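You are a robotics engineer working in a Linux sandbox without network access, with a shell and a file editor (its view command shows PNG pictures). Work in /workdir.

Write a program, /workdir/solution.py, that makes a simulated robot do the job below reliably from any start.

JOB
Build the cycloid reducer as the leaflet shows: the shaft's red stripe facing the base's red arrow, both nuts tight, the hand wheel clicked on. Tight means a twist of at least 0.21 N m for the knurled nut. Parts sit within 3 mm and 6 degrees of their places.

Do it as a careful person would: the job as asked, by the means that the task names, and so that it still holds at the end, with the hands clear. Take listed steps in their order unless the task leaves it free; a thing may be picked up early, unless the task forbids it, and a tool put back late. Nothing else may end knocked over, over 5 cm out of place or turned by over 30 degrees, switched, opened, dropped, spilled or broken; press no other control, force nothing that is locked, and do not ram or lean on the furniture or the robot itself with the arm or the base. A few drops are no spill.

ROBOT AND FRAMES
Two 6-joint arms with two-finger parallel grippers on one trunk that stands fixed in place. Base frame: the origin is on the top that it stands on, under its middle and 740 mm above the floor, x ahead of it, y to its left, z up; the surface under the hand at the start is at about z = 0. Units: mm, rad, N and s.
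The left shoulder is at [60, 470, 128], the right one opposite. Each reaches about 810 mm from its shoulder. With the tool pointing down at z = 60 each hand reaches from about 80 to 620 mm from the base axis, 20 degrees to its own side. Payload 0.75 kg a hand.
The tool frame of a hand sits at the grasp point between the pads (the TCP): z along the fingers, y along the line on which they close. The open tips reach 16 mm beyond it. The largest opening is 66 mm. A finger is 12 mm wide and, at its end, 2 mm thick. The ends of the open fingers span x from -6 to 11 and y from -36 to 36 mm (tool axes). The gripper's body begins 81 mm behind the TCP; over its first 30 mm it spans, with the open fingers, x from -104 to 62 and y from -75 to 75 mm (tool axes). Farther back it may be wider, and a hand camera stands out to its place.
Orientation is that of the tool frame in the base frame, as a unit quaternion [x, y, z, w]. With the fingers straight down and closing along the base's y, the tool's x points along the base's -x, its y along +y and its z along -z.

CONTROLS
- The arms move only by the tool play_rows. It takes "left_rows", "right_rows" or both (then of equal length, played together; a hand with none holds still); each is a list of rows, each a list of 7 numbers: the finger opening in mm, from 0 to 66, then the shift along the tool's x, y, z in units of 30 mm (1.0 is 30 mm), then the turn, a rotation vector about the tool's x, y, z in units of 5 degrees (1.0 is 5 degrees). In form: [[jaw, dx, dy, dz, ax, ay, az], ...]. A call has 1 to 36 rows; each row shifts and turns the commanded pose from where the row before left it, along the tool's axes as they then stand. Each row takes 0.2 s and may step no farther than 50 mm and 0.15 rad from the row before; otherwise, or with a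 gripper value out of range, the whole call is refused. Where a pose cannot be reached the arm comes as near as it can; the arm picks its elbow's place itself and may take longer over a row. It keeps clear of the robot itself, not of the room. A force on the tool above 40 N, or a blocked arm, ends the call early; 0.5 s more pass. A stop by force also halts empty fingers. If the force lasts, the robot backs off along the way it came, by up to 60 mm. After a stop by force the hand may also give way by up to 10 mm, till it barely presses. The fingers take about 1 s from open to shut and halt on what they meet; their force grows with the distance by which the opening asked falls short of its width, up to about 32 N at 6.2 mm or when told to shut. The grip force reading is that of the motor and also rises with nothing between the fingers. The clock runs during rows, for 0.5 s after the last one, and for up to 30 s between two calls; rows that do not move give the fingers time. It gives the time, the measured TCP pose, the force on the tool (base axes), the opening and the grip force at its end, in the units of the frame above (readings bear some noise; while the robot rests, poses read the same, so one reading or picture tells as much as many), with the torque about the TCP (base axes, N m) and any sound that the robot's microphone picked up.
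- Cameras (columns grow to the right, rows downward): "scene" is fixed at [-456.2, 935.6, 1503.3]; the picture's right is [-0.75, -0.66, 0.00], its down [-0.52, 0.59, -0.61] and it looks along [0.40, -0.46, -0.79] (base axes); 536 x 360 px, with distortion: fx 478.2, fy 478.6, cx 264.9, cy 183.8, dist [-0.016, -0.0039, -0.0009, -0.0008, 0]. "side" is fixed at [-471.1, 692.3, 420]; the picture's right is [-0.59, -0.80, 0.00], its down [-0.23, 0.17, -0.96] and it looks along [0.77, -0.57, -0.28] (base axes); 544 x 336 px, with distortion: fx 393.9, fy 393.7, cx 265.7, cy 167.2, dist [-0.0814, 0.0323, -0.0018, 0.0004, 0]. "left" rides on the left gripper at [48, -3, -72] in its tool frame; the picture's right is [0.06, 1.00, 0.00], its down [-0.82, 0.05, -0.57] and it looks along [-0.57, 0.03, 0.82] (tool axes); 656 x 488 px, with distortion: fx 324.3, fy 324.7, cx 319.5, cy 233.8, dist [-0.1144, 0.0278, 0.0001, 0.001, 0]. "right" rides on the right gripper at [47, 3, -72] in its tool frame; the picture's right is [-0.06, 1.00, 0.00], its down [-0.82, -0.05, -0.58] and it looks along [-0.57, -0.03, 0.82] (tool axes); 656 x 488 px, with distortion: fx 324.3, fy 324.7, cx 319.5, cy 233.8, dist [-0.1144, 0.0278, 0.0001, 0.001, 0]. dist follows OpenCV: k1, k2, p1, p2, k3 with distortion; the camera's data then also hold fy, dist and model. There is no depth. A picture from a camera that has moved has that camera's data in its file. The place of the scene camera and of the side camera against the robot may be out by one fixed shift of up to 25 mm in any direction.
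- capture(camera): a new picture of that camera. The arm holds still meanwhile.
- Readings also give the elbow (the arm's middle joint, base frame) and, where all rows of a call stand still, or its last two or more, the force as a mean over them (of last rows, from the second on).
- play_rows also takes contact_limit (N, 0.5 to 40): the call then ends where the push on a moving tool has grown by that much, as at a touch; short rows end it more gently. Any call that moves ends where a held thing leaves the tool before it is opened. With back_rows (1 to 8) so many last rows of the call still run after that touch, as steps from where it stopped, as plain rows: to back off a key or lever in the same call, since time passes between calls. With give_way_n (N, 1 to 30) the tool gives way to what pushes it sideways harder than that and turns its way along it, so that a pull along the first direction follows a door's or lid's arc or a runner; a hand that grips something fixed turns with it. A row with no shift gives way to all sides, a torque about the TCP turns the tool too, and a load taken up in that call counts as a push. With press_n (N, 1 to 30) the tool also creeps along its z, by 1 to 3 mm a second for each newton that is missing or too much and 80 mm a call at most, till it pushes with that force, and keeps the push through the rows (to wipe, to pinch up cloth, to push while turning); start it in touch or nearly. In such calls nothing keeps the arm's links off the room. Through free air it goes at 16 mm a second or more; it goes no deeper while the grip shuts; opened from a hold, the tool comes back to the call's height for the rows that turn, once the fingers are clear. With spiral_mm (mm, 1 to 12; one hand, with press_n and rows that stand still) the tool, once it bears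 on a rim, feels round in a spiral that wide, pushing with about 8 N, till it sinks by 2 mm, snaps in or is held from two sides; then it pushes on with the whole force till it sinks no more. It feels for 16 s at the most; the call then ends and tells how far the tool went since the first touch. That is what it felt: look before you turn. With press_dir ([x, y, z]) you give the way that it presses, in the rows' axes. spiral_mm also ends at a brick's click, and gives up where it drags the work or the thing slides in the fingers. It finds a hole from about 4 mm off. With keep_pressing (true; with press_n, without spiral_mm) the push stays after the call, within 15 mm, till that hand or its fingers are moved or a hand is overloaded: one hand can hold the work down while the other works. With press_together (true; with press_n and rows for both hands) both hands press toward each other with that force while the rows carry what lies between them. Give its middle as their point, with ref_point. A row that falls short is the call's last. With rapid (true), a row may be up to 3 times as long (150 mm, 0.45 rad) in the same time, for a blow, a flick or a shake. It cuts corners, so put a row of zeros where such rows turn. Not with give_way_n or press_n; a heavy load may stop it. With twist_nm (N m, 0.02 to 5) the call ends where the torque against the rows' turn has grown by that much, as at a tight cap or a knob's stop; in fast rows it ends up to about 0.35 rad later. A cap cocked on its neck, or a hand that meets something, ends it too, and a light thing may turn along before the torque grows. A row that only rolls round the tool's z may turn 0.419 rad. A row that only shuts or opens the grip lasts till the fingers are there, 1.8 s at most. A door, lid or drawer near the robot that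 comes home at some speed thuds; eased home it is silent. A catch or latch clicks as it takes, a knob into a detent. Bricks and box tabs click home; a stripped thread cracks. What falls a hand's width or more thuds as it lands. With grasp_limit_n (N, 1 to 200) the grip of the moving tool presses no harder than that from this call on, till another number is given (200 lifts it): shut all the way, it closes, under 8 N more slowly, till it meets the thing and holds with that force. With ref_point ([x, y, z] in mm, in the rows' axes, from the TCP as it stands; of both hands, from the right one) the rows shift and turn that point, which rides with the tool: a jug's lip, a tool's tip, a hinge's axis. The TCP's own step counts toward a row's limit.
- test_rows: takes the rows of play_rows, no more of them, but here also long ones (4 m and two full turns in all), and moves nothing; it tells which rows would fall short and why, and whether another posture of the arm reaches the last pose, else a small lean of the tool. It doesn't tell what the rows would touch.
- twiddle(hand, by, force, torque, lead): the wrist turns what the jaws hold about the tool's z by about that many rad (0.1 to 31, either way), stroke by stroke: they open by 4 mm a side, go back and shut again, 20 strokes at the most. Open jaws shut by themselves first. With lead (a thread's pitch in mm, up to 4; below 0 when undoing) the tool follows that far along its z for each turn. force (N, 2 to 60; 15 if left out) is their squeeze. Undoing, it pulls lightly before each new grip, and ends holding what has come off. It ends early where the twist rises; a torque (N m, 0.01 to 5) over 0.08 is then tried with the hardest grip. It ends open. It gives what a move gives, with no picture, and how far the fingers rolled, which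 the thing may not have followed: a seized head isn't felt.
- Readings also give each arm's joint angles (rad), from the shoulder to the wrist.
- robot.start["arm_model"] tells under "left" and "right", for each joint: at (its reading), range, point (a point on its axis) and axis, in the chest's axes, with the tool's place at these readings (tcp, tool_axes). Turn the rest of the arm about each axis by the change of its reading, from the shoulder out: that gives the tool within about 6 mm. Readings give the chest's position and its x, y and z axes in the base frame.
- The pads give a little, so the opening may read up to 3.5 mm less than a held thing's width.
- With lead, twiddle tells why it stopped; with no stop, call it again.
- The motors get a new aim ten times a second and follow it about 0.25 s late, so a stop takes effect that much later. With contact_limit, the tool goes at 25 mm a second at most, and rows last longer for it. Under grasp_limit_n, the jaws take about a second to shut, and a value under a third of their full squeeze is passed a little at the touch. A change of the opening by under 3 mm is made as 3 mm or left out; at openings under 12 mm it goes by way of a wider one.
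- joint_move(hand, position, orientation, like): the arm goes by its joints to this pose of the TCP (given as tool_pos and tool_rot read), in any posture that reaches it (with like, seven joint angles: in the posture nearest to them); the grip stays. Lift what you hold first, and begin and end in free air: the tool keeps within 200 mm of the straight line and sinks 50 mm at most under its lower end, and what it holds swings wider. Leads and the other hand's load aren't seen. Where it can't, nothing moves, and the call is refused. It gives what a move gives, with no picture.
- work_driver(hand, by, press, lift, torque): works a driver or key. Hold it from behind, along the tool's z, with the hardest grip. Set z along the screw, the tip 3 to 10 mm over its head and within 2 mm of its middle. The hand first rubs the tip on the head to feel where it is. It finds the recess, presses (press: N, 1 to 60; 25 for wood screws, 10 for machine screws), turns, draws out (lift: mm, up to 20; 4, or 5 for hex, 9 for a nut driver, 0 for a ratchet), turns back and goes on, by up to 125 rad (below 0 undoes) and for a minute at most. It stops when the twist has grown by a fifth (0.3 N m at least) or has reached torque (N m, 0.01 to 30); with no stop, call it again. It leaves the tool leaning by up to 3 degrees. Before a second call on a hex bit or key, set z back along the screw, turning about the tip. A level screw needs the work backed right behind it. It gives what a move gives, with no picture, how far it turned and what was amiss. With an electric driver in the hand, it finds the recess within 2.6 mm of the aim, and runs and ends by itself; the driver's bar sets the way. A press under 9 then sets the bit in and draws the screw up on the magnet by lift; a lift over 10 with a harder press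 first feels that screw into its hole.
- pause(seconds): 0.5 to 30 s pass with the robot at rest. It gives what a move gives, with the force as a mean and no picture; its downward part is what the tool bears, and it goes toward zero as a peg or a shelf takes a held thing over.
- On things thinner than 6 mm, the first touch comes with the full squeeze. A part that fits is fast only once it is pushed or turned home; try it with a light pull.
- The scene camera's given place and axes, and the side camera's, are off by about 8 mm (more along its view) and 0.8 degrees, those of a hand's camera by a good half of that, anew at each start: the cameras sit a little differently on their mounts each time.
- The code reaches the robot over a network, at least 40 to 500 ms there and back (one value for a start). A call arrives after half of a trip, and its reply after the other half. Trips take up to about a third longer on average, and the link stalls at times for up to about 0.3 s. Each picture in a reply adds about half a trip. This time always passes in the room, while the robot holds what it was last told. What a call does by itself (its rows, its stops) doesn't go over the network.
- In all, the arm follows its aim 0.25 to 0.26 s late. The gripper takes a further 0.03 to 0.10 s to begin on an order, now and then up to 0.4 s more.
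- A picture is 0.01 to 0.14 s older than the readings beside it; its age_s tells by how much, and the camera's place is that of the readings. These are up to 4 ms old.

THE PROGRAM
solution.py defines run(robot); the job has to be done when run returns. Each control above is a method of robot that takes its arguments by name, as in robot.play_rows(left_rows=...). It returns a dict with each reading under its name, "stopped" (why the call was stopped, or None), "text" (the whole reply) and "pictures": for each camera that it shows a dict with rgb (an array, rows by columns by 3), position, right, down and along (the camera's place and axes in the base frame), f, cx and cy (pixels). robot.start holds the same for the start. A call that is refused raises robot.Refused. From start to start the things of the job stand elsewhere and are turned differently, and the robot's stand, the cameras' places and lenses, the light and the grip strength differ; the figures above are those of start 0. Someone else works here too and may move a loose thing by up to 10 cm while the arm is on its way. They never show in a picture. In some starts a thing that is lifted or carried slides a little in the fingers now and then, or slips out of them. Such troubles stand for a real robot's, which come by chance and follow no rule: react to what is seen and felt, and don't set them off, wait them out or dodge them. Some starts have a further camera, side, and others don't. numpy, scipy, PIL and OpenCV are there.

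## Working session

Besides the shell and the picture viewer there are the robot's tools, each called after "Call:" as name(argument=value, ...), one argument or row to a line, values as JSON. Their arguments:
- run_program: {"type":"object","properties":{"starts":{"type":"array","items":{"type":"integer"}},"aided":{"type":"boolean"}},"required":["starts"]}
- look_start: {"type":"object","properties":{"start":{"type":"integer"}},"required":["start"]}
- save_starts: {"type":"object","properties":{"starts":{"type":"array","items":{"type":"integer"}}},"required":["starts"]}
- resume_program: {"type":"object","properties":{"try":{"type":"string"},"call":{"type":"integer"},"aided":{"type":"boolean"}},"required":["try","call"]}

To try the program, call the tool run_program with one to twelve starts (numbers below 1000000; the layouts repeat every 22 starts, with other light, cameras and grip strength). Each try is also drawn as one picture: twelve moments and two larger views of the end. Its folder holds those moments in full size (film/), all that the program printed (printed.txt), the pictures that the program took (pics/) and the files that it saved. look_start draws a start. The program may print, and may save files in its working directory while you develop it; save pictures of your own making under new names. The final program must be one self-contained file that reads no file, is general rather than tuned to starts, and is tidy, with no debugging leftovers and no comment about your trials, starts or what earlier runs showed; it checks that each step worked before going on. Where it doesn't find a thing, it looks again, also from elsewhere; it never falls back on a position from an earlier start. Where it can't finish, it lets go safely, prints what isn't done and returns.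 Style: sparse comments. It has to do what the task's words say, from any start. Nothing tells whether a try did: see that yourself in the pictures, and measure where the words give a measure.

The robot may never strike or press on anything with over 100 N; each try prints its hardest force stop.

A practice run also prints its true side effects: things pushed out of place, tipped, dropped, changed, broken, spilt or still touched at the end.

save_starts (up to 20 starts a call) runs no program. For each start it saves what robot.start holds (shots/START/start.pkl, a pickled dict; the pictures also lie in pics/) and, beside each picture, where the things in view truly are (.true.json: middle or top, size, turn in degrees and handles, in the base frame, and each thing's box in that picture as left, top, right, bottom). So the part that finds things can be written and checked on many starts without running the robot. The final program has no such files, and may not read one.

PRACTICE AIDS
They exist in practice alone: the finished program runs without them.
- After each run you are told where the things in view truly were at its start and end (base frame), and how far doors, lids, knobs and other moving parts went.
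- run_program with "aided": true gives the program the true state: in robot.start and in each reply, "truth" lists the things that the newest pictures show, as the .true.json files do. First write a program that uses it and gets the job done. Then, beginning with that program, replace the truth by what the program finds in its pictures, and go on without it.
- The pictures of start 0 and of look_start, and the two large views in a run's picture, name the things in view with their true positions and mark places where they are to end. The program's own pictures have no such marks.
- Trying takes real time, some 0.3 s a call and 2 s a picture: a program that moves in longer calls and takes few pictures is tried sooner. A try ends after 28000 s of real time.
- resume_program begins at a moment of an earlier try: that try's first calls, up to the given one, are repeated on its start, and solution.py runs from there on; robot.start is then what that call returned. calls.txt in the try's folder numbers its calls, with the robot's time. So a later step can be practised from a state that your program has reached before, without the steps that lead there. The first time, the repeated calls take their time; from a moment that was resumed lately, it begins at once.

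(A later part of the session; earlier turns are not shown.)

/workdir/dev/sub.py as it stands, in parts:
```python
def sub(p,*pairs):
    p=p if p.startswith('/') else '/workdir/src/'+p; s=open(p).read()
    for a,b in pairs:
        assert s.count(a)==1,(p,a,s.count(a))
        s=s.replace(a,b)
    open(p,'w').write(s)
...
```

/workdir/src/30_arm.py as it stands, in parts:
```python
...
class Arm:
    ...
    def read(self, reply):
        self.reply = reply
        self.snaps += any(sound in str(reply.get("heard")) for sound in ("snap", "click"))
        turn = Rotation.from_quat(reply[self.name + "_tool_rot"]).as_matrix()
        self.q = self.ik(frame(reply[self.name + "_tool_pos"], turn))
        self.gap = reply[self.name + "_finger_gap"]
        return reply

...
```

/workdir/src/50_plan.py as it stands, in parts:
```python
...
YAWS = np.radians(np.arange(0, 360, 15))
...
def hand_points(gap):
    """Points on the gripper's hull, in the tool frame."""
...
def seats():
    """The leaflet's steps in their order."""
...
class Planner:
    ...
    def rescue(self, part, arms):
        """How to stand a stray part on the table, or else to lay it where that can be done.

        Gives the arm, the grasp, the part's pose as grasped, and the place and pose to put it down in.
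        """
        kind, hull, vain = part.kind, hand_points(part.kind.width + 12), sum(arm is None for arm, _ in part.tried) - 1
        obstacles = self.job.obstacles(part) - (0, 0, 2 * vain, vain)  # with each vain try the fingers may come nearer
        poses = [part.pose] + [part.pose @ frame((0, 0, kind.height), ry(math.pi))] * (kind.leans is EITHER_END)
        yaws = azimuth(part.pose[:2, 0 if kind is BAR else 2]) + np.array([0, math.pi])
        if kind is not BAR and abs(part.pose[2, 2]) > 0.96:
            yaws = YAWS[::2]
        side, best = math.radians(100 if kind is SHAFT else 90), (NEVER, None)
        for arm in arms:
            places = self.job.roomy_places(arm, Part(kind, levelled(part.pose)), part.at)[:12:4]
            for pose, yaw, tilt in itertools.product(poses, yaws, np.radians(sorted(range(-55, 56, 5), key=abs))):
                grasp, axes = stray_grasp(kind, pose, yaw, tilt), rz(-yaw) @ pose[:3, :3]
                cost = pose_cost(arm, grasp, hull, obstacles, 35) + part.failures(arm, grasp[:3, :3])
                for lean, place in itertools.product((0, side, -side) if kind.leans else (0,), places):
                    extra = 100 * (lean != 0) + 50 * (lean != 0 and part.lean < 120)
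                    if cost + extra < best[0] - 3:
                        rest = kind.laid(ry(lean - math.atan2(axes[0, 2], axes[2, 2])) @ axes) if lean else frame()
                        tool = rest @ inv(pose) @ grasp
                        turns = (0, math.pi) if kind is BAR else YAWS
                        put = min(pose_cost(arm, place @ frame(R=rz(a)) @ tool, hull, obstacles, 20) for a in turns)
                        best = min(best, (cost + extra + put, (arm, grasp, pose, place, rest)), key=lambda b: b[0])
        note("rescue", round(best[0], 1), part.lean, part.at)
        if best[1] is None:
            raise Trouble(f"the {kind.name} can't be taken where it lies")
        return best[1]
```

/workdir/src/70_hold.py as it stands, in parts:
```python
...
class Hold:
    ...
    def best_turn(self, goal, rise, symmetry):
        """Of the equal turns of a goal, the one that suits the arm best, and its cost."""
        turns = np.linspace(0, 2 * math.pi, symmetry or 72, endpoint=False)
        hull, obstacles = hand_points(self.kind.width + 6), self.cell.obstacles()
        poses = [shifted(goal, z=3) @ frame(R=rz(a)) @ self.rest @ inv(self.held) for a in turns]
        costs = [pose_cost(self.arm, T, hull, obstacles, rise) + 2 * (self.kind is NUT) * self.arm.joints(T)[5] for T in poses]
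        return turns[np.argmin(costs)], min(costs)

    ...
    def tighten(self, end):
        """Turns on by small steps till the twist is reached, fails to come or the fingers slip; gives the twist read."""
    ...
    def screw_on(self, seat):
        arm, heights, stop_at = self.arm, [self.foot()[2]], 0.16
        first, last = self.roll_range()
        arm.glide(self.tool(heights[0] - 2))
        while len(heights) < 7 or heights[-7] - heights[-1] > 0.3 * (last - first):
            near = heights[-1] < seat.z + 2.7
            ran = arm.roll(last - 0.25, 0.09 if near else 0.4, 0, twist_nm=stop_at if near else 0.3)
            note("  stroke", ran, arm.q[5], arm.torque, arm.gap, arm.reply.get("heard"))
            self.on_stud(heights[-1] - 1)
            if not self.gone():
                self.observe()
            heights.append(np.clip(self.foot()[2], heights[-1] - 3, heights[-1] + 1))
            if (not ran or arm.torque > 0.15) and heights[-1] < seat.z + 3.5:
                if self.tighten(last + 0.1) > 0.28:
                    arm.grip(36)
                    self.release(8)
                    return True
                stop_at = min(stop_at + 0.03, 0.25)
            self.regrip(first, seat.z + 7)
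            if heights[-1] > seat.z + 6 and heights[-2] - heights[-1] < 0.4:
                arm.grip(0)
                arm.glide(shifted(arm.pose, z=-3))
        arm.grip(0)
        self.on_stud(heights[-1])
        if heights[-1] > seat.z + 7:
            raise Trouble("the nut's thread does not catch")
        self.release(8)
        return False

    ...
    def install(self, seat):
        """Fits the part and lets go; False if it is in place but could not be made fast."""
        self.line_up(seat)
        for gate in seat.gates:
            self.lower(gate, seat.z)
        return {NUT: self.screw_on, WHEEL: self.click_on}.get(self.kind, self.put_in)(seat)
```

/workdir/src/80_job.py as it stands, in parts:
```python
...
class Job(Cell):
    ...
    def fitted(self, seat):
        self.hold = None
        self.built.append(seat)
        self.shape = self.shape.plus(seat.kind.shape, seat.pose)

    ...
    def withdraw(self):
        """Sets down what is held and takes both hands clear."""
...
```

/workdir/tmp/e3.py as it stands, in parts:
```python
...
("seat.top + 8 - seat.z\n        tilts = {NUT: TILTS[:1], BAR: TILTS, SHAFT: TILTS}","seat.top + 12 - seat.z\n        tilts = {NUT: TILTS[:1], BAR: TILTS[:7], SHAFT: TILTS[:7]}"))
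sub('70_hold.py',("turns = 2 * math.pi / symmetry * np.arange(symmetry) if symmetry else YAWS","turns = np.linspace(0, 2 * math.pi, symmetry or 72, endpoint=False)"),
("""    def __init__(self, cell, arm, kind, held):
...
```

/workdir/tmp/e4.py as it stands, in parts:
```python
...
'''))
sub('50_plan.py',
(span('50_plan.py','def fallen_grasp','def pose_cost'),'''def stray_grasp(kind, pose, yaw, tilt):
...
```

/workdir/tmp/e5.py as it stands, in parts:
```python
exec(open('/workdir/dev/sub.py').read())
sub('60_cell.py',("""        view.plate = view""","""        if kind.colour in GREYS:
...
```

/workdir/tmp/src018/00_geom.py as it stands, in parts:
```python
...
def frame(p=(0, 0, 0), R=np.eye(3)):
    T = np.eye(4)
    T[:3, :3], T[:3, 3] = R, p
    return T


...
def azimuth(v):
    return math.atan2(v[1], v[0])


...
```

```bash
cd /workdir; cat src/80_job.py; cat tmp/driver.py; cat tmp/drops.py; cat dev/core.py; cat dev/dry.py
```

```text
# ---------------------------------------------------------------- the job

class Job(Cell):
    def __init__(self, robot):
        super().__init__(robot)
        self.steps, self.hold, self.last_seen = seats(), None, {}
        self.mishaps = (Trouble, robot.Refused, np.linalg.LinAlgError)

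    def close_on(self, arm, goal, kind, over):
        above = shifted(goal, z=over + 6)
        arm.glide(above, 12, min(OPEN, kind.width + 14))
        arm.settle(above, within=2.5, height=5, tries=2)
        if not arm.glide(goal):
            raise Trouble(f"the fingers were stopped on their way to the {kind.name}")
        arm.settle(goal)
        arm.grip(0)
        note("  miss", untwist(inv(goal) @ arm.pose), "gap", arm.gap, "force", arm.reply[arm.name + "_grip_force"])
        if not kind.width - 5 < arm.gap < kind.width + 2:
            arm.release(min(OPEN, kind.width + 14), over + 10)
            raise Trouble(f"the {kind.name} was missed")

    def find_again(self, part, view):
        """Updates a part's pose from a near picture; False if it isn't there."""
        kind = part.kind
        spots = [] if part.astray else spot_parts(view, [kind], part.at)
        upright = max((s.merit for s in spots), default=0) > 0.62
        spots += [] if upright else self.strays(view, kind, part)
        spot = max((s for s in spots if norm(s.at - part.at) < 22), key=lambda s: s.merit, default=None)
        if spot is None:
            return False
        note("pick", kind.name, view.arm.name, "off", spot.at - part.at, "merit", spot.merit, "lean", spot.lean, "z", spot.pose[2, 3])
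        spread = (3, 3, 1.2, 0, 0, 5 if kind.symmetry else 0)
        standing = levelled(spot.pose, kind.level * (spot.pose[2, 3] > 6))
        part.pose = spot.pose if spot.astray else view.fit(kind.shape, standing, spread, (4, 3, 2, 2)).pose
        return True

    def confirm(self, part, view):
        if not self.find_again(part, view):
            self.loose.remove(part)
            self.last_seen[part.kind] = part.at
            self.refuted.append(part.at)
            raise Trouble(f"the {part.kind.name} is not where it was")

    def take(self, part, arm, grasp, over):
        self.close_on(arm, grasp, part.kind, over)
        held = inv(arm.pose) @ part.pose
        held[1, 3] -= apply(held, (0, 0, part.kind.grip))[1]
        self.loose.remove(part)
        if part.kind is BAR and part.pose[2, 3] > 6 and all(p.kind is not REST for p in self.loose):
            self.loose.append(Part(REST, levelled(part.pose)))
        self.hold = Hold(self, arm, part, held)

    def pick(self, part, move):
        """Takes a part; False if it stands so differently that the move has to be planned anew."""
        arm, kind, planned, checked = move.arm, part.kind, part.pose, part.checked
        part.tried.append((arm, downward(move.yaw, move.tilt)))
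        above = shifted(grasp_pose(kind, part.pose[:3, 3], move.yaw, move.tilt), z=kind.height - kind.grip + 30)
        out_of_sight = (kind.height + 30) * math.sin(move.tilt) + min(kind.radius, 46) - 32
        further = shifted(above, *polar(-max(0, out_of_sight), move.yaw))
        self.travel(arm, further if pose_cost(arm, further, hand_points(OPEN), self.obstacles(), 0) < 20 else above, OPEN)
        self.confirm(part, self.look(arm))
        part.checked = True
        turned = wrap(heading(part.pose) - heading(planned), 2 * math.pi / kind.symmetry) if kind.symmetry else 0
        note("  move", np.degrees([move.yaw, move.tilt]), move.cost)
        if part.astray or not checked and (norm(part.at - planned[:2, 3]) > 8 or abs(turned) > 0.3):
            note("REPLAN")
            part.tried.pop()
            return False
        self.take(part, arm, grasp_pose(kind, part.pose[:3, 3], move.yaw + turned * (kind is BAR), move.tilt), kind.height - kind.grip)
        return True

    def rescue(self, part):
        """Takes a part that has fallen and puts it on a free place of the table."""
        self.confirm(part, self.look_at(self.nearer_arm(part.at), part.at, 150, (0, 1.3, -1.3)[len(part.tried) % 3]))
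        if part.astray:
            part.tried.append((None, None))
            arm, grasp, *_ = Planner(self).rescue(part, self.arms)
            self.travel(arm, shifted(grasp, z=45), OPEN)
            self.find_again(part, self.look(arm))
            arm, grasp, part.pose, place, rest = Planner(self).rescue(part, [arm])
            part.tried[-1] = (arm, grasp[:3, :3])
            if norm(rotvec(grasp[:3, :3].T @ arm.pose[:3, :3])) > 0.4:
                self.travel(arm, shifted(grasp, z=45))
            self.take(part, arm, grasp, 25)
            self.hold.rest = rest
            self.set_down(place)

    def set_down(self, place=None):
        """Puts the held part on the table: at the place, or on a free one near the hand."""
        hold, arm, planned = self.hold, self.hold.arm, place is not None
        if not planned:
            place = self.roomy_places(arm, Part(hold.kind, levelled(hold.pose)), hold.pose[:2, 3])[0]
        goal = place @ frame(R=rz(hold.best_turn(place, 20, 2 * (hold.kind is BAR))[0])) @ hold.rest
        self.travel(arm, shifted(goal @ inv(hold.held), z=14), load=hold.load)
        if hold.gone():
            raise Trouble(f"the {hold.kind.name} slipped out of the fingers")
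        hold.sight_part(self.look(arm))
        arm.glide(shifted(goal @ inv(hold.held), z=1), 3)
        arm.press(2, 5)
        note("  set down", untwist(inv(goal) @ hold.pose), arm.reply[arm.name + "_force"])
        self.loose.append(Part(hold.kind, shifted(goal, *(hold.pose - goal)[:2, 3])))
        self.loose[-1].tried = [] if planned else hold.part.tried
        hold.release(12)
        self.hold = None

    def shaft_error(self, arm):
        """From a picture: the angle by which the stripe is off the arrow, and where the shaft's foot is."""
        view = self.look(arm)
        base = view.search(self.shape, self.base, (3, 3, 2, 1, 1, 1), nearby(4), 0.55, (8, 5, 3, 2, 2))
        seat = base.pose @ self.steps[1][0].pose
        fit = view.search(SHAFT_END, seat, (1.5, 1.5, 1, 0, 0, 30), nearby(1.5), 0.8, (8, 5, 3, 2, 2))
        if fit.score < 0.8:
            fits = [view.fit(SHAFT_END, fit.pose @ frame(R=rz(a)), (1.5, 1.5, 1, 0, 0, 20), (5, 3, 2, 2)) for a in YAWS]
            fit = max(fits, key=lambda f: f.score)
        error = wrap(heading(fit.pose) - heading(seat))
        note("  shaft", math.degrees(error), fit.x, round(fit.score, 2), fit.count, "base", round(base.score, 2))
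        if base.score < 0.35 or fit.score < 0.6 or fit.count < 30:
            return None, None
        return error, fit.pose[:3, 3]

    def view_shaft(self):
        arm = self.nearer_arm(self.base[:2, 3])
        for roll in (0, 1.5, -1.5):
            yaw = azimuth(self.base[:2, 3] - arm.shoulder[:2]) + roll
            self.travel(arm, frame((*self.base[:2, 3], SHAFT_TOP + 42), downward(yaw)), OPEN)
            error, foot = self.shaft_error(arm)
            if error is not None:
                return arm, error, foot
            self.find_base_again(arm)
        raise Trouble("the shaft's pointer can't be seen")

    def true_shaft(self, within):
        """Turns the shaft by its end till the stripe faces the arrow."""
        for _ in range(6):
            arm, error, foot = self.view_shaft()
            if abs(error) < math.radians(within):
                return
            foot, hull, obstacles = foot + (0, 0, 13), hand_points(26), self.obstacles()

            def cost(yaw, tilt, turn):
                return 20 * abs(tilt) + 30 * abs(turn + error) + max(
                    pose_cost(arm, grasp_pose(SHAFT, foot, yaw + t * turn, tilt), hull, obstacles, 25) for t in (0, 0.25, 0.5, 0.75, 1))

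            yaw, tilt, turn = min(itertools.product(YAWS, TILTS[:5], {-error, np.clip(-error, -1, 1)}), key=lambda c: cost(*c))
            if cost(yaw, tilt, turn) >= NEVER:
                raise Trouble("the shaft's end is out of reach")
            self.travel(arm, shifted(grasp_pose(SHAFT, foot, yaw, tilt), z=35), OPEN)
            again = self.shaft_error(arm)[1]
            foot = foot if again is None else again + (0, 0, 13)
            self.close_on(arm, grasp_pose(SHAFT, foot, yaw, tilt), SHAFT, 13)
            about = frame(-foot) @ arm.pose
            poses = [frame(foot, rz(a)) @ about for a in np.linspace(0, turn, 3 + int(abs(turn) / 0.1))[1:]]
            arm.follow(poses)
            arm.settle(poses[-1], within=3, height=3, yaw=0.7, tries=2)
            arm.release(24, 25)
        raise Trouble("the shaft's stripe does not stay at the arrow")

    def choose(self, free):
        """The next part, its seat and the move; with a place on the table if it must be set down on its way."""
        planner = Planner(self)
        parts = [part for part in self.loose if part.kind is free[0].kind]
        moves = [[planner.to_seat(part, seat) for seat in free] for part in parts]
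        costs = np.array([[min(move.cost, RELAY) for move in row] for row in moves])
        i, j = min(zip(*linear_sum_assignment(costs)), key=lambda pair: costs[pair])
        part, seat, move = parts[i], free[j], moves[i][j]
        if move.cost > RELAY:
            cost, detour, goal = planner.relay(part, seat)
            note("relay", cost, move.cost, goal is not None and goal[:2, 3])
            if cost + 10 < move.cost:
                return part, seat, detour, goal
        if move.cost >= NEVER:
            self.fixed[:, 2] -= 2.5  # the next try gets by with less margin
            raise Trouble(f"there is no way to bring the {part.kind.name} to its place")
        return part, seat, move, None

    def step(self, free):
        """Brings one part to one of the free seats, or at least nearer to it."""
        kind = free[0].kind
        if kind in self.last_seen:
            at = self.last_seen.pop(kind)
            self.search([kind], [at, at, *(at + polar(140, a) for a in (0, 2.1, 4.2))])
        if self.lacking(kind) == len(free):
            self.search([kind], EVERYWHERE)
        if self.lacking(kind) == len(free):
            raise Trouble(f"no {kind.name} was found")
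        for part in self.loose:
            if part.kind is kind and part.astray:
                return self.rescue(part)
        if kind is WHEEL:
            self.true_shaft(2.5)
        elif kind is ROLLER and len(free) == kind.count or kind is DISC:
            self.true_shaft(4)
        part, seat, move, stop = self.choose(free)
        if not self.pick(part, move):
            return
        if stop is not None:
            return self.set_down(stop)
        if not self.hold.install(seat):
            print(f"The {kind.name} is in its place but could not be made fast.")
        self.fitted(seat)

    def fitted(self, seat):
        self.hold = None
        self.built.append(seat)
        self.shape = self.shape.plus(seat.kind.shape, seat.pose)

    def free_hands(self):
        """After a mishap: what is still held goes back on the table."""
        hold = self.hold
        if hold is None:
            return
        if hold.gone():
            self.last_seen[hold.kind], self.hold = hold.pose[:2, 3], None
            pose = hold.landed()
            if pose is None:
                return
            del self.last_seen[hold.kind]
            if (inv(hold.base) @ pose)[2, 3] < hold.seat.z + 2 and hold.kind not in (NUT, WHEEL):
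                return self.fitted(hold.seat)
            self.close_on(hold.arm, pose @ inv(hold.held), hold.kind, 25)
            self.hold = hold
        if hold.seated is not None and norm(hold.foot()[:2]) < 15:
            hold.arm.glide(shifted(hold.arm.pose, z=max(0, SHAFT_TOP + 8 - hold.foot()[2])))
        self.set_down()

    def open_seats(self):
        """The seats that the current step of the leaflet still has to fill."""
        return next(filter(None, ([seat for seat in step if seat not in self.built] for step in self.steps)), [])

    def assemble(self):
        mishaps, done = [], 0
        while self.open_seats():
            try:
                if not self.surveyed:
                    self.survey()
                elif self.hold:
                    self.free_hands()
                else:
                    self.step(self.open_seats())
                mishaps.append(None)
            except self.mishaps as trouble:
                note("TROUBLE", trouble)
                mishaps.append(str(trouble))
                if mishaps.count(str(trouble)) > 5:
                    raise
            if len(self.built) > done:
                mishaps, done = [], len(self.built)
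            elif len(mishaps) > 30:
                raise Trouble(f"the {self.open_seats()[0].kind.name} could not be brought to its place")
            dump_job(self)

    def withdraw(self):
        """Sets down what is held and takes both hands clear."""
        for action in (self.free_hands, *(lambda arm=arm: self.park(arm) for arm in self.arms)):
            for _ in range(3):
                try:
                    action()
                    break
                except self.mishaps as trouble:
                    print(f"While withdrawing: {trouble}.")


def run(robot):
    job = Job(robot)
    try:
        job.assemble()
    except job.mishaps as trouble:
        left = [step[0].kind.name for step in job.steps if any(seat not in job.built for seat in step)]
        print(f"Not finished: {trouble}. Not fitted: {', '.join(left)}.")
    job.withdraw()
import os; os.environ['OMP_NUM_THREADS']=os.environ['OPENBLAS_NUM_THREADS']='1'
import sys; sys.path.insert(0,'/workdir/dev')
import core
def run(robot):
    r=core.REC[0]=core.Rec(robot)
    try: core.run(r)
    finally: r.save()
import os; os.environ['OMP_NUM_THREADS']=os.environ['OPENBLAS_NUM_THREADS']='1'
import sys; sys.path.insert(0,'/workdir/dev')
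import core
from core import *
class Done(Exception): pass
DROP=[]; DROPPED=[]
_go=Cell.go
def go(self,arm,goal,jaw=None,load=None):
    if load is None or not DROP: return _go(self,arm,goal,jaw,load)
    up,onward=self.route(arm,goal,arm.jaw,load); P=up+onward; k=min(DROP.pop(),len(P)-1)
    arm.follow(P[:k+3],min(66,arm.gap+8),jaw_after=k); arm.grip(0); DROPPED.append(1)
    note('DROP at',P[k][:3,3],'row',k); raise Trouble('dropped')
Cell.go=go
_take=Job.take
def take(self,part,*a):
    if DROPPED and not part.astray: raise Done()
    return _take(self,part,*a)
Job.take=take
Job.true_shaft=lambda s,w:None
_choose=Job.choose
def choose(self,free):
    if not DROPPED: return _choose(self,free)
    same=[p for p in self.loose if p.kind is free[0].kind][:-1]; hide=Kind('x',free[0].kind.shape,'',0,free[0].kind.middle,1,1)
    for p in same: p.kind=hide
    try: return _choose(self,free)
    finally:
        for p in same: p.kind=free[0].kind
Job.choose=choose
ORDER=[ROLLER,SHAFT,TUBE,BAR,BUSH,NUT,ROLLER,BEARING,GUIDE,DISC,WHEEL]
def run(robot):
    r=core.REC[0]=core.Rec(robot); seed=int(abs(robot.start['left_tool_pos'][0]*10+robot.start['right_tool_pos'][1]*70)); rng=np.random.default_rng(seed)
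< truncated lines 310-352 >
...pe; c=np.clip(uv[ok].mean(0) if ok.any() else uv.mean(0),box/2,[w-box/2,h-box/2]); x0,y0=((c-box/2)*k).astype(int)
        im=im[y0:y0+int(box*k),x0:x0+int(box*k)]
    return im
def replay(path):
    """arms and views of a recorded run"""
    d=pickle.load(open(path+'/log.pkl','rb')); A={h:Arm(Still(d['start']),h) for h in('left','right')}; V=[]
    for l in d['log']:
        if l['name']=='capture':
            h=l['kw']['camera']; v=View(A[h],l['r']['pictures'][h]); v.tag=l['tag']; V.append(v)
        elif 'left_tool_pos' in l['r']:
            for a in A.values(): a.read(l['r'])
    return d,A,V
REC=[None]
def note(*a):
    r=REC[0]; t=' '.join(str(round(x,2)) if isinstance(x,float) else str(x) for x in a)
    if r is None: print(t); return
    t=' | '.join(l for l in t.split('\n') if not re.match(r'(left|right)_(tool|joint|elbow|grip|finger)|chest',l))
    r.tag=t; open('notes.txt','a').write(f'[{len(r.log)+r.base}] {t}\n')
class _P(pickle.Pickler):
    def persistent_id(s,o):
        if isinstance(o,Rec): return 'robot'
        if isinstance(o,Kind): return 'k:'+o.name
        if isinstance(o,Lens): return 'l:'+o.hand
def dump_job(job,name=None):
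    for a in job.arms:
        a.lens.hand=a.name
        if not hasattr(job,'_l'): pickle.dump(a.lens.__dict__,open(f'lens_{a.name}.pkl','wb'))
    job._l=1; r=job.robot; n=len(r.log)+r.base
    _P(open(f'job{n}.pkl','wb')).dump(job); note('== state',n)
def load_job(folder,n,robot):
    class U(pickle.Unpickler):
        def find_class(s,m,n):
            if n=='Refused': return robot.Refused if robot is not None else Still.Refused
            return globals()[n] if m in('core','__main__') else super().find_class(m,n)
        def persistent_load(s,i):
            if i=='robot': return robot
            if i[0]=='k': return [k for k in (*KINDS,REST) if k.name==i[2:]][0]
            l=Lens.__new__(Lens); l.__dict__=pickle.load(open(f'{folder}/lens_{i[2:]}.pkl','rb')); return l
    job=U(open(f'{folder}/job{n}.pkl','rb')).load(); del job._l
    if robot is not None: robot.base=n
    return job
Rec.base=0
def rectify(view,T,z,half=25,k=8):
    """picture laid on the plane z of frame T; x right, y up"""
    g=(np.arange(2*half*k)+.5)/k-half
    X=np.dstack([*np.meshgrid(g,-g),np.full((len(g),)*2,z)]).reshape(-1,3)
    uv=view.pixels(apply(T,X)).reshape(len(g),len(g),2).astype(np.float32)
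    im=cv2.remap((255*(view.rgb[:,:,::-1]/255.)**0.7).astype(np.uint8),uv,None,cv2.INTER_CUBIC)
    for t in range(-half,half+1,5):
        for s in range(-half,half+1,5): cv2.circle(im,(int((t+half)*k),int((s+half)*k)),2 if t==0 or s==0 else 1,(0,255,255),-1)
    return im
def refine(make,p0,items,spread=(2,2,2,2,2,4),rounds=5,reach=3,sig=1.5):
    """items: (view,pose[,spread]); jointly fits shape numbers and poses"""
    p=np.array(p0,float); poses=[i[1] for i in items]; P0=list(poses); xs=[np.zeros(6) for i in items]
    sp=[np.array(i[2] if len(i)>2 else spread,float)+1e-4 for i in items]
    for r in range(rounds):
        rows=[];rhs=[];n=len(p); sc=[]
        for k,(view,*_) in enumerate(items):
            T=inv(view.camera)@P0[k]@twist(xs[k]); eye=inv(T)[:3,3]
            def alle(pp):
                s=make(pp); return s,np.vstack([s.fixed,*(flanks(so,eye) for so in s.turned)])
            s,E=alle(p); vis=unhidden(E[:,:3],eye,s.solids)
            X=apply(T,E[:,:3]); vis&=view.shows(view.lens.project(X))&(X[:,2]>20)
            f=view.match(E[vis],T,reach)
            if f is None: continue
            X,uv,out,w=f
            res=lambda XX,TT:((view.lens.project(apply(TT,XX))-uv)*out).sum(1)
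            r0=res(X,T); J=np.zeros((len(X),n+6*len(items)))
            for i in range(n):
                E2=alle(p+0.01*np.eye(n)[i])[1]
                if len(E2)==len(E): J[:,i]=(res(E2[vis,:3],T)-r0)/0.01
            for i in range(6): J[:,n+6*k+i]=(res(X,inv(view.camera)@P0[k]@twist(xs[k]+0.01*np.eye(6)[i]))-r0)/0.01
            W=np.sqrt(w/(1+(r0/max(0.7,2*0.7**r))**2)**2); rows.append(J*W[:,None]); rhs.append(-r0*W); sc.append(((w>.3)&(abs(r0)<.8)).mean())
        pr=np.r_[np.full(n,sig),*sp]; cur=np.r_[p-p0,*xs]
        A=np.vstack(rows+[np.diag(1/pr)]); d=np.linalg.lstsq(A,np.concatenate(rhs+[-cur/pr]),rcond=None)[0]
        p+=d[:n]
        for k in range(len(items)): xs[k]=xs[k]+d[n+6*k:n+6*k+6]
    sd=np.sqrt(np.diag(np.linalg.inv(A.T@A)))[:n]
    return p,sd,[P@twist(x) for P,x in zip(P0,xs)],xs,np.array(sc)
def views_of(folder,n):
    """views of a run, with the calibration of job state n"""
    job=load_job(folder,n,None); d=pickle.load(open(folder+'/log.pkl','rb')); A={a.name:a for a in job.arms}; V={}
    base=d.get('base',0)
    for i,l in enumerate(d['log']):
        if l['name']=='capture':
            h=l['kw']['camera']; v=View(A[h],l['r']['pictures'][h]).hide_fingers(); V[i+1+base]=v
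        elif 'left_tool_pos' in l['r']:
            for a in A.values(): a.read(l['r'])
    return job,V,d
_LOGS={}
def log_of(folder):
    if folder not in _LOGS: _LOGS.clear(); _LOGS[folder]=pickle.load(open(folder+'/log.pkl','rb'))
    return _LOGS[folder]
def crop(folder,n,box=(228,120,200,200),k=1.6,gamma=0.6):
    d=log_of(folder); l=d['log'][n-1-d.get('base',0)]; im=list(l['r']['pictures'].values())[0]['rgb'][:,:,::-1]; x,y,w,h=box
    im=cv2.resize((255*(im[y:y+h,x:x+w]/255.)**gamma).astype(np.uint8),None,fx=k,fy=k,interpolation=cv2.INTER_CUBIC)
    cv2.putText(im,f'{folder[-2:]}:{n}',(4,14),0,0.5,(0,255,255),1); return im
def view_at(folder,n):
    """job as it stood before call n, and that call's view"""
    d=log_of(folder); b=d.get('base',0)
    m=max(k for k in (int(re.search(r'job(\d+)',f)[1]) for f in glob.glob(folder+'/job*.pkl')) if k<n or k==32)
    job=load_job(folder,m,None)
    for l in d['log'][:n-b][::-1]:
        if 'left_tool_pos' in l['r']:
            for a in job.arms: a.read(l['r'])
            break
    l=d['log'][n-1-b]; h=l['kw']['camera']; arm=[a for a in job.arms if a.name==h][0]
    v=View(arm,l['r']['pictures'][h]).hide_fingers(); v.truth=l['r'].get('truth',[]); return job,v
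def joints_of(folder):
    """per play_rows call: number, hand, commanded joint path, measured joints, reply"""
    d=log_of(folder); A={h:Arm(Still(d['start']),h) for h in('left','right')}; cmd={}; out=[]
    for i,l in enumerate(d['log']):
        r=l['r']
        if l['name']=='joint_move':
            h=l['kw']['hand']; cmd[h]=frame(l['kw']['position'],Rotation.from_quat(l['kw']['orientation']).as_matrix()); A[h].read(r)
        elif l['name']=='play_rows':
            h='left' if 'left_rows' in l['kw'] else 'right'; a=A[h]; P=[]; q0=a.q.copy(); a.read(r)
            if h not in cmd: continue
            for row in l['kw'][h+'_rows']:
                cmd[h]=cmd[h]@twist(np.r_[np.array(row[1:4])*30,np.array(row[4:])*5]); P.append(a.ik(cmd[h]))
            out.append(dict(n=i+1+d.get('base',0),h=h,P=np.array(P),q0=q0,q=a.q.copy(),r=r,tag=l['tag'],arm=a))
            if r['stopped'] or 'out of reach' in r['text']: del cmd[h]
        elif l['name']=='twiddle': cmd.pop(l['kw']['hand'],None)
    return out
NAMES={'ball bearing':BEARING,'cam shaft':SHAFT,'brass roller':ROLLER,'cam bush':BUSH,'lobed disc':DISC,'spacer tube':TUBE,'bridge bar':BAR,'flanged guide':GUIDE}
def truth_of(s):
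    import json
    T=max((json.load(open(f))['things'] for f in glob.glob(f'/workdir/shots/{s%22}/pics/*.true.json')),key=len); seen={}
    for f in glob.glob(f'/workdir/shots/{s%22}/pics/*.true.json'):
        for t in json.load(open(f))['things']: seen[t['name'],*t['centre']]=t
    return [(NAMES.get(t['name'],t['name']),frame((*t['centre'][:2],t['foot_top_z'][0]),rz(math.radians(t['yaw'])))) for t in seen.values()]
def survey_of(s):
    d=pickle.load(open(f'/workdir/tmp/surv/{s}.pkl','rb'))
    chk=Arm.check_mount; Arm.check_mount=lambda *a:None; job=Job(Still(d['start'])); Arm.check_mount=chk; job.base=d['base']; A={a.name:a for a in job.arms}; V=[]
    for a in job.arms: a.errors,a.mount=d['cal'][a.name]
    for h,rgb,q,gap in d['views']:
        A[h].q,A[h].gap=q,gap; V.append(View(A[h],dict(rgb=rgb)).hide_fingers())
    return job,V
Arm.snaps=0; Cell.looks=0; Part.checked=False
"""offline dry run: exact kinematics, stubbed vision"""
import sys,json,os
exec(open('/workdir/dev/core.py').read())
NAMES={'ball bearing':BEARING,'cam shaft':SHAFT,'brass roller':ROLLER,'cam bush':BUSH,'lobed disc':DISC,'spacer tube':TUBE,'bridge bar':BAR,'flanged guide':GUIDE}
class Fake:
    class Refused(Exception): pass
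    def __init__(s,start):
        s.start=start; s.t=0; s.n=0; s.pics=0; s.width=0; s.bad=[]; s.nut={}; s.tq=0
    def attach(s,arms):
        s.A={a.name:a for a in arms}; s.q={a.name:a.q.copy() for a in arms}; s.cmd={a.name:a.fk(a.q) for a in arms}; s.gap={a.name:66. for a in arms}
    def reply(s,text=''):
        s.n+=1; r=dict(stopped=None,text=text)
        for h,a in s.A.items():
            T=a.fk(s.q[h]); r.update({h+'_tool_pos':T[:3,3].tolist(),h+'_tool_rot':Rotation.from_matrix(T[:3,:3]).as_quat().tolist(),h+'_finger_gap':s.gap[h],h+'_force':[0,0,0],h+'_grip_force':20,h+'_wrist_torque':[0,0,s.tq]})
        return r
    def to(s,h,T):
        a=s.A[h]; aim=a.ik(T); lag=a.lag(aim)-a.drag
        if norm(a.fk(aim)[:3,3]-T[:3,3])>2 or abs(aim[5])>3.05 or abs(aim[5]-s.q[h][5])>1 or aim[4]>2.199 or abs(aim[3])>3.05 or aim[2]>3.1: s.bad.append((s.n,h,aim.round(2))); return False
        s.cmd[h]=T; s.q[h]=np.clip(s.q[h],aim+lag[0],aim+lag[1]); return True
    def play_rows(s,left_rows=None,right_rows=None,**kw):
        h='left' if left_rows else 'right'; rows=left_rows or right_rows; assert 0<len(rows)<=36; s.t+=0.75
        for r in rows:
            assert 0<=r[0]<=66 and norm(r[1:4])*30<=50 and np.radians(norm(r[4:])*5)<=(0.15 if any(r[1:6]) else 0.419),r
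            s.t+=0.2; s.gap[h]=max(r[0],s.width-0.9) if r[0]==0 else r[0]
            H=JOB[0].hold
            if H and H.kind is NUT and H.seated is not None and r[0]==0 and not any(r[1:6]) and r[6]>0 and H.foot()[2]<83:
                s.nut[H]=s.nut.get(H,80)-r[6]*5/360*1.25
                if s.nut[H]<72:
                    s.nut[H]=72; s.tq=0.36
                    if 'twist_nm' in kw: x=s.reply(); x['stopped']='twist'; s.cmd[h]=s.A[h].fk(s.q[h]); return x
            elif r[0]>0: s.tq=0
            if not s.to(h,s.cmd[h]@twist(np.r_[np.array(r[1:4])*30,np.array(r[4:])*5])): return s.reply('out of reach')
            X=apply(s.A[h].fk(s.q[h]),hand_points(s.gap[h])); c=clearance(X,JOB[0].obstacles())
            if c<-2.5 and JOB[0].base is not None and JOB[0].loose: s.bad.append((s.n,'hit',round(c,1),s.cmd[h][:3,3].round(),TAG[0]))
        r=s.reply(); r['heard']='snap' if kw.get('press_n')==30 and (JOB[0].hold.arm.jaw==0) and (np.random.rand()<.5) else None; return r
    def joint_move(s,hand,position,orientation): s.t+=1; s.to(hand,frame(position,Rotation.from_quat(orientation).as_matrix())); return s.reply()
    def twiddle(s,hand,**kw): s.t+=30; s.gap[hand]=36; r=s.reply('tight'); r['stopped']='tight'; return r
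    def pause(s,seconds): s.t+=seconds; return s.reply()
    def capture(s,camera):
        s.n+=1; s.pics+=1; a=s.A[camera]; T=a.fk(s.q[camera])@a.listed_mount; p=dict(s.start['pictures'][camera]); p.update(position=T[:3,3],right=T[:3,0],down=T[:3,1],along=T[:3,2]); return dict(pictures={camera:p})
JOB=[None]; TAG=['']; LOG=[]
def note(*a): TAG[0]=' '.join(map(str,a)); LOG.append(TAG[0])
def dump_job(j): pass
def _init(self,arm,picture): self.arm=arm; self.gap=arm.gap; self.q=arm.q; self.lens=arm.lens
View.__init__=_init; View.hide_fingers=lambda s:s; View.hide=lambda s,*a:None; Arm.check_mount=lambda s,v:None
View.fit=lambda s,shape,guess,*a,**k:Fit(guess,np.zeros(6),0.9,100,np.eye(6)); 
def _search(s,shape,guess,*a,**k):
    if shape is SHAFT_END and ERR: return Fit(guess@frame(R=rz(ERR.pop())),np.zeros(6),0.9,100)
    return Fit(guess,np.zeros(6),0.9,100,np.eye(6))
View.search=_search; ERR=[]
def spot_parts(view,kinds,near=None): return [Part(p.kind,p.pose,1) for p in JOB[0].loose if p.kind in kinds and not p.astray and (near is None or norm(p.at-near)<9)]
Cell.strays=lambda s,view,kind,near=None: [Part(p.kind,p.pose,1) for p in JOB[0].loose if p.kind is kind and p.astray and (near is None or norm(p.at-near.at)<9)]
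_sp=Hold.sight_part
def sight_part(s,view):
    _sp(s,view); z=s.cell.robot.nut.get(s)
    if z: s.held=inv(s.arm.pose)@shifted(s.pose,z=z-s.foot()[2])
Hold.sight_part=sight_part
_close=Job.close_on
def close_on(self,arm,goal,kind,*a,**k): self.robot.width=kind.width; return _close(self,arm,goal,kind,*a,**k)
Job.close_on=close_on
def layout(n):
    if os.path.exists(f'/workdir/tmp/surv/layout{n}.p'): return pickle.load(open(f'/workdir/tmp/surv/layout{n}.p','rb'))
    T=max((json.load(open(f))['things'] for f in glob.glob(f'/workdir/shots/{n}/pics/*.true.json')),key=len); parts=[]
    for t in T:
        P=frame((*t['centre'][:2],t['foot_top_z'][0]),rz(math.radians(t['yaw'])))
        if t['name']=='reducer base': base=P@frame((0,6,0))
        elif t['name'] in NAMES: parts.append((NAMES[t['name']].name,P))
    return base,parts,np.zeros((0,4))
def dry(n):
    start=pickle.load(open(f'/workdir/shots/{n}/start.pkl','rb')); r=Fake(start); job=JOB[0]=Job(r); r.attach(job.arms); LOG.clear(); ERR[:]=[0.2,0,0,0.2,0,0.2]
    job.surveyed=True; job.base,parts,leaf=layout(n); K={k.name:k for k in KINDS}; job.loose=[Part(K[k],P) for k,P in parts]; job.fixed=np.vstack([job.fixed,leaf])
    for k in KINDS[:-1]:
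        while job.lacking(k):
            places,room=job.free_places(Part(k,frame())); job.loose.append(Part(k,frame((*places[(np.minimum(room,50)+np.random.rand(len(room))).argmax()],0))))
    if os.environ.get('FALL'):
        for p in job.loose:
            if p.kind.leans and np.random.rand()<float(os.environ['FALL']):
                for _ in range(20):
                    q=Part(p.kind,frame((*(p.at+np.random.randn(2)*25),0),rz(np.random.rand()*6.28))@p.kind.laid(ry(math.radians(np.random.choice([l for l in p.kind.leans if 89<l<110 or l>170])))))
                    O=job.obstacles(p); C=q.columns()
                    if (norm(C[:,None,:2]-O[:,:2],axis=2)-O[:,2]-C[:,2:3]).min()>1: p.pose=q.pose; break
    t=time.time()
    try: job.assemble(); job.withdraw(); res='ok'
    except Trouble as e: res=f'FAIL {e}'
    bad={}
    for b in r.bad: bad.setdefault(b[0],b)
    print(n,res,f'calls {r.n} pics {r.pics} sim {r.t:.0f} cpu {time.time()-t:.0f}','relays',sum(l.startswith('  set down') for l in LOG),'tilted',sum(l.startswith('  move') and not re.search(r' -?0\.\] ',l) for l in LOG),'worst',max(float(l.split()[-1]) for l in LOG if l.startswith('  move')),[l[:70] for l in LOG if l.startswith('TROUBLE')],flush=True)
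    for b in list(bad.values())[:5]: print('    ',*[str(x)[:60] for x in b])
if __name__=='__main__':
    for n in sys.argv[1:]: np.random.seed(0); dry(int(n))
    if len(sys.argv)==2: open('/workdir/tmp/dry.txt','w').write('\n'.join(LOG))
```

```bash
cd /workdir; cp -r src tmp/src023; cat > tmp/e6.py <<'EOF'
exec(open('dev/sub.py').read())
sub('50_plan.py',
("""        kind, hull, vain = part.kind, hand_points(part.kind.width + 12), sum(arm is None for arm, _ in part.tried) - 1
        obstacles = self.job.obstacles(part) - (0, 0, 2 * vain, vain)  # with each vain try the fingers may come nearer
""","""        kind, hull = part.kind, hand_points(part.kind.width + 12)
        vain = min(3, sum(arm is None for arm, _ in part.tried) - 1)
        obstacles = self.job.obstacles(part) - (0, 0, 2 * vain, vain)  # with each vain try the fingers may come nearer
"""),
("""                        tool = rest @ inv(pose) @ grasp
                        turns = (0, math.pi) if kind is BAR else YAWS
""","""                        tool = rest @ inv(pose) @ grasp
                        if lean:  # the arm can stand up what lies across its reach
                            place = frame(place[:3, 3], rz(azimuth(place[:3, 3] - arm.shoulder) + math.pi / 2))
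                        turns = (0, math.pi) if kind is BAR or lean else YAWS
"""))
sub('80_job.py',
("""        goal = place @ frame(R=rz(hold.best_turn(place, 20, 2 * (hold.kind is BAR))[0])) @ hold.rest
""","""        lengthwise = hold.kind is BAR or planned and hold.rest[2, 2] < 0.9
        goal = place @ frame(R=rz(hold.best_turn(place, 20, 2 * lengthwise)[0])) @ hold.rest
"""),
("(Trouble, robot.Refused, np.linalg.LinAlgError)","(Trouble, robot.Refused, ValueError)"),
("""        if not self.hold.install(seat):
            print(f"The {kind.name} is in its place but could not be made fast.")
        self.fitted(seat)
""","""        if not self.hold.install(seat):
            self.undone.append(f"the {kind.name} is in its place but could not be made fast")
        self.fitted(seat)
"""),
("self.steps, self.hold, self.last_seen = seats(), None, {}","self.steps, self.hold, self.last_seen, self.undone = seats(), None, {}, []"),
("""                if mishaps.count(str(trouble)) > 5:
                    raise
""","""                if mishaps.count(str(trouble)) > 5:
                    raise
                print(f"Trying again: {trouble}.")
"""),
("""        print(f"Not finished: {trouble}. Not fitted: {', '.join(left)}.")
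    job.withdraw()""","""        job.undone += [str(trouble), f"not fitted: {', '.join(left)}"]
    job.withdraw()
    print(f"Not finished: {'; '.join(job.undone)}." if job.undone else "The reducer is built: nuts tight, wheel clicked on.")"""))
sub('70_hold.py',
("""                if self.tighten(last + 0.1) > 0.28:
""","""                reached = self.tighten(last + 0.1)
                if reached > 0.28:
                    print(f"A nut is tightened to {reached:.2f} N m.")
"""))
EOF
python tmp/e6.py; cat dev/sub.py; tail -22 tmp/drops.py; head -30 dev/core.py
(python dev/dry.py 0 1 2 3 4 5 6 7 8 9 10 > tmp/d0.txt 2>&1 &) ; python dev/dry.py 11 12 13 14 15 16 17 18 19 20 21 > tmp/d1.txt 2>&1; sleep 20; cat tmp/d0.txt tmp/d1.txt | cut -c1-220
```

```text
def sub(p,*pairs):
    p=p if p.startswith('/') else '/workdir/src/'+p; s=open(p).read()
    for a,b in pairs:
        assert s.count(a)==1,(p,a,s.count(a))
        s=s.replace(a,b)
    open(p,'w').write(s)
def src(p): return open('/workdir/src/'+p).read()
def span(p,a,b=None):
    s=src(p); i=s.index(a); return s[i:s.index(b,i)] if b else s[i:]
Job.choose=choose
ORDER=[ROLLER,SHAFT,TUBE,BAR,BUSH,NUT,ROLLER,BEARING,GUIDE,DISC,WHEEL]
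def run(robot):
    r=core.REC[0]=core.Rec(robot); seed=int(abs(robot.start['left_tool_pos'][0]*10+robot.start['right_tool_pos'][1]*70)); rng=np.random.default_rng(seed)
    try:
        job=Job(r); job.survey(); dump_job(job)
        for i in range(5):
            kind=ORDER[(seed+i)%len(ORDER)]; seat=[s for st in job.steps for s in st if s.kind is kind][0]
            DROP[:]=[int(rng.choice([3,4,5,6,8,10,13]))]; DROPPED.clear(); note('#### trial',kind.name); res='FAILED'; seen=[]
            for _ in range(10):
                try:
                    if job.hold: job.free_hands()
                    else: job.step([seat])
                except Done: res='RECOVERED'; break
                except job.mishaps as t:
                    note('TROUBLE',t)
                    if str(t).startswith('no ') or seen.count(str(t))>1: break
                    seen.append(str(t))
                finally: dump_job(job)
            note('####',res,kind.name); print(res,kind.name)
            if job.hold: job.hold.release(); job.hold=None
    finally: r.save()
import glob,pickle,sys,time,re
for _f in sorted(glob.glob('/workdir/src/*.py')): exec(compile(open(_f).read(),_f,'exec'))
np.set_printoptions(precision=2,suppress=True,linewidth=200)
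sys.path.insert(0,'/workdir/dev')
from mont import mont
class Rec:
    """records calls"""
    def __init__(s,robot): s.robot=robot; s.start=robot.start; s.Refused=robot.Refused; s.log=[]; s.tag=''
    def __getattr__(s,name):
        def call(**kw):
            r=getattr(s.robot,name)(**kw)
            s.log.append(dict(name=name,kw=kw,r=r,tag=s.tag,wall=time.time())); return r
        return call
    def save(s,**extra): pickle.dump(dict(start=s.start,log=s.log,base=s.base,**extra),open('log.pkl','wb'))
class Still:
    """offline stand-in"""
    class Refused(Exception): pass
    def __init__(s,start): s.start=start
    def capture(s,camera): return s.start
def draw(view,shape,T,k=2,box=None,im=None,col=(0,255,0)):
    if im is None: im=cv2.resize((255*(view.rgb[:,:,::-1]/255.)**0.7).astype(np.uint8),None,fx=k,fy=k,interpolation=cv2.INTER_CUBIC)
    E=shape.edges((inv(T)@view.camera)[:3,3]); uv=view.pixels(apply(T,E[:,:3])); ok=view.shows(uv)
    for p in uv[ok]: cv2.circle(im,tuple(np.round(((p+.5)*k-.5)*8).astype(int)),7,col,-1,cv2.LINE_AA,3)
    if box is not None:
        h,w=view.hidden.shape; c=np.clip(uv[ok].mean(0) if ok.any() else uv.mean(0),box/2,[w-box/2,h-box/2]); x0,y0=((c-box/2)*k).astype(int)
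        im=im[y0:y0+int(box*k),x0:x0+int(box*k)]
    return im
def replay(path):
    """arms and views of a recorded run"""
    d=pickle.load(open(path+'/log.pkl','rb')); A={h:Arm(Still(d['start']),h) for h in('left','right')}; V=[]
A nut is tightened to 0.36 N m.
A nut is tightened to 0.36 N m.
0 ok calls 435 pics 105 sim 857 cpu 69 relays 1 tilted 3 worst 10.606021504404193 []
A nut is tightened to 0.36 N m.
A nut is tightened to 0.36 N m.
1 ok calls 485 pics 114 sim 934 cpu 41 relays 5 tilted 5 worst 14.467267012458489 []
A nut is tightened to 0.36 N m.
A nut is tightened to 0.36 N m.
2 ok calls 422 pics 105 sim 838 cpu 51 relays 1 tilted 2 worst 13.767484172072878 []
A nut is tightened to 0.36 N m.
A nut is tightened to 0.36 N m.
3 ok calls 436 pics 105 sim 864 cpu 54 relays 1 tilted 6 worst 21.835243705234344 []
A nut is tightened to 0.36 N m.
A nut is tightened to 0.36 N m.
4 ok calls 463 pics 111 sim 877 cpu 43 relays 3 tilted 4 worst 13.19286787416599 []
A nut is tightened to 0.36 N m.
A nut is tightened to 0.36 N m.
5 ok calls 434 pics 105 sim 854 cpu 42 relays 1 tilted 5 worst 13.02842213678396 []
A nut is tightened to 0.36 N m.
A nut is tightened to 0.36 N m.
6 ok calls 437 pics 109 sim 842 cpu 36 relays 3 tilted 5 worst 18.045285108629276 []
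A nut is tightened to 0.36 N m.
A nut is tightened to 0.36 N m.
7 ok calls 442 pics 110 sim 851 cpu 43 relays 3 tilted 6 worst 14.019591623262775 []
A nut is tightened to 0.36 N m.
A nut is tightened to 0.36 N m.
8 ok calls 433 pics 105 sim 838 cpu 52 relays 1 tilted 2 worst 10.568889449968632 []
A nut is tightened to 0.36 N m.
A nut is tightened to 0.36 N m.
9 ok calls 451 pics 107 sim 879 cpu 53 relays 2 tilted 5 worst 20.95876493260704 []
A nut is tightened to 0.36 N m.
A nut is tightened to 0.36 N m.
11 ok calls 406 pics 103 sim 800 cpu 46 relays 0 tilted 8 worst 21.28129330463735 []
A nut is tightened to 0.36 N m.
A nut is tightened to 0.36 N m.
12 ok calls 421 pics 105 sim 852 cpu 52 relays 1 tilted 2 worst 23.13692956495272 []
A nut is tightened to 0.36 N m.
A nut is tightened to 0.36 N m.
13 ok calls 422 pics 103 sim 811 cpu 45 relays 0 tilted 5 worst 12.439282039568848 []
A nut is tightened to 0.36 N m.
A nut is tightened to 0.36 N m.
14 ok calls 435 pics 105 sim 847 cpu 48 relays 1 tilted 7 worst 11.53456671650164 []
A nut is tightened to 0.36 N m.
A nut is tightened to 0.36 N m.
15 ok calls 416 pics 105 sim 822 cpu 47 relays 1 tilted 4 worst 10.605414447260218 []
A nut is tightened to 0.36 N m.
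A nut is tightened to 0.36 N m.
16 ok calls 406 pics 103 sim 796 cpu 51 relays 0 tilted 2 worst 10.60529286248956 []
A nut is tightened to 0.36 N m.
A nut is tightened to 0.36 N m.
17 ok calls 490 pics 115 sim 951 cpu 45 relays 5 tilted 6 worst 13.32838625686615 []
A nut is tightened to 0.36 N m.
A nut is tightened to 0.36 N m.
18 ok calls 420 pics 105 sim 875 cpu 46 relays 1 tilted 6 worst 16.719957841646572 []
A nut is tightened to 0.36 N m.
A nut is tightened to 0.36 N m.
19 ok calls 419 pics 105 sim 836 cpu 39 relays 1 tilted 2 worst 12.153869831979764 []
A nut is tightened to 0.36 N m.
A nut is tightened to 0.36 N m.
20 ok calls 434 pics 105 sim 834 cpu 37 relays 1 tilted 7 worst 20.837703199372825 []
A nut is tightened to 0.36 N m.
A nut is tightened to 0.36 N m.
21 ok calls 418 pics 103 sim 798 cpu 44 relays 0 tilted 8 worst 14.20487760788538 []
```

```bash
cd /workdir; grep -v "A nut" tmp/d0.txt | tail -2 | cut -c1-200; diff -r tmp/src023 src | head -80
```

```text
9 ok calls 451 pics 107 sim 879 cpu 53 relays 2 tilted 5 worst 20.95876493260704 []
10 ok calls 448 pics 108 sim 867 cpu 41 relays 2 tilted 7 worst 22.35630150354072 []
diff -r tmp/src023/50_plan.py src/50_plan.py
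173c173,174
<         kind, hull, vain = part.kind, hand_points(part.kind.width + 12), sum(arm is None for arm, _ in part.tried) - 1
---
>         kind, hull = part.kind, hand_points(part.kind.width + 12)
>         vain = min(3, sum(arm is None for arm, _ in part.tried) - 1)
190c191,193
<                         turns = (0, math.pi) if kind is BAR else YAWS
---
>                         if lean:  # the arm can stand up what lies across its reach
>                             place = frame(place[:3, 3], rz(azimuth(place[:3, 3] - arm.shoulder) + math.pi / 2))
>                         turns = (0, math.pi) if kind is BAR or lean else YAWS
diff -r tmp/src023/70_hold.py src/70_hold.py
196c196,198
<                 if self.tighten(last + 0.1) > 0.28:
---
>                 reached = self.tighten(last + 0.1)
>                 if reached > 0.28:
>                     print(f"A nut is tightened to {reached:.2f} N m.")
diff -r tmp/src023/80_job.py src/80_job.py
7,8c7,8
<         self.steps, self.hold, self.last_seen = seats(), None, {}
<         self.mishaps = (Trouble, robot.Refused, np.linalg.LinAlgError)
---
>         self.steps, self.hold, self.last_seen, self.undone = seats(), None, {}, []
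>         self.mishaps = (Trouble, robot.Refused, ValueError)
94c94,95
<         goal = place @ frame(R=rz(hold.best_turn(place, 20, 2 * (hold.kind is BAR))[0])) @ hold.rest
---
>         lengthwise = hold.kind is BAR or planned and hold.rest[2, 2] < 0.9
>         goal = place @ frame(R=rz(hold.best_turn(place, 20, 2 * lengthwise)[0])) @ hold.rest
200c201
<             print(f"The {kind.name} is in its place but could not be made fast.")
---
>             self.undone.append(f"the {kind.name} is in its place but could not be made fast")
246a248
>                 print(f"Trying again: {trouble}.")
270c272
<         print(f"Not finished: {trouble}. Not fitted: {', '.join(left)}.")
---
>         job.undone += [str(trouble), f"not fitted: {', '.join(left)}"]
271a274
>     print(f"Not finished: {'; '.join(job.undone)}." if job.undone else "The reducer is built: nuts tight, wheel clicked on.")
```

```bash
cd /workdir; cat > dev/build.py <<'EOF'
"""src/*.py -> one file without the dev notes"""
import ast,glob,re,sys
parts=[open(f).read().strip('\n') for f in sorted(glob.glob('/workdir/src/*.py'))]
text='\n\n\n'.join(parts)+'\n'
lines=text.split('\n'); drop=set()
for n in ast.walk(ast.parse(text)):
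    if isinstance(n,ast.Expr) and isinstance(n.value,ast.Call) and getattr(n.value.func,'id','') in('note','dump_job'):
        drop|=set(range(n.lineno-1,n.end_lineno))
out='\n'.join(l for i,l in enumerate(lines) if i not in drop)
out=re.sub(r'\n{4,}','\n\n\n',out)
tree=ast.parse(out)
# unused locals, globals, attributes, methods
names=[n.id for n in ast.walk(tree) if isinstance(n,ast.Name) and isinstance(n.ctx,ast.Load)]
attrs=[n.attr for n in ast.walk(tree) if isinstance(n,ast.Attribute) and isinstance(n.ctx,ast.Load)]
for f in ast.walk(tree):
    if isinstance(f,ast.FunctionDef):
        st={n.id for n in ast.walk(f) if isinstance(n,ast.Name) and isinstance(n.ctx,ast.Store)}|{a.arg for a in f.args.args}
        ld={n.id for n in ast.walk(f) if isinstance(n,ast.Name) and isinstance(n.ctx,ast.Load)}
        for v in st-ld-{'_','self'}: print('unused local',f.name,v)
        if f.name not in names+attrs and f.name not in('run','__init__'): print('unused def',f.name)
    if isinstance(f,ast.Attribute) and isinstance(f.ctx,ast.Store) and f.attr not in attrs: print('unused attr',f.attr)
for n in tree.body:
    if isinstance(n,ast.Assign):
        for v in ast.walk(n.targets[0]):
            if isinstance(v,ast.Name) and v.id not in names: print('unused global',v.id)
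open(sys.argv[1],'w').write(out); print(len(out.split('\n')),'lines; longest',max(map(len,out.split('\n'))), 'over 130:',sum(len(l)>130 for l in out.split('\n')))
EOF
python dev/build.py tmp/final.py; cp tmp/drops.py solution.py; sed -i 's/job=Job(r); job.survey(); dump_job(job)/job=Job(r)\n        for _ in range(3):\n            try: job.survey(); break\n            except job.mishaps as t: note("TROUBLE",t)\n        dump_job(job)/' tmp/drops.py; cp tmp/drops.py solution.py; python -c "import ast;ast.parse(open('solution.py').read())"
```

```text
unused local edges eye
unused global ON_TABLE
1942 lines; longest 136 over 130: 7
```

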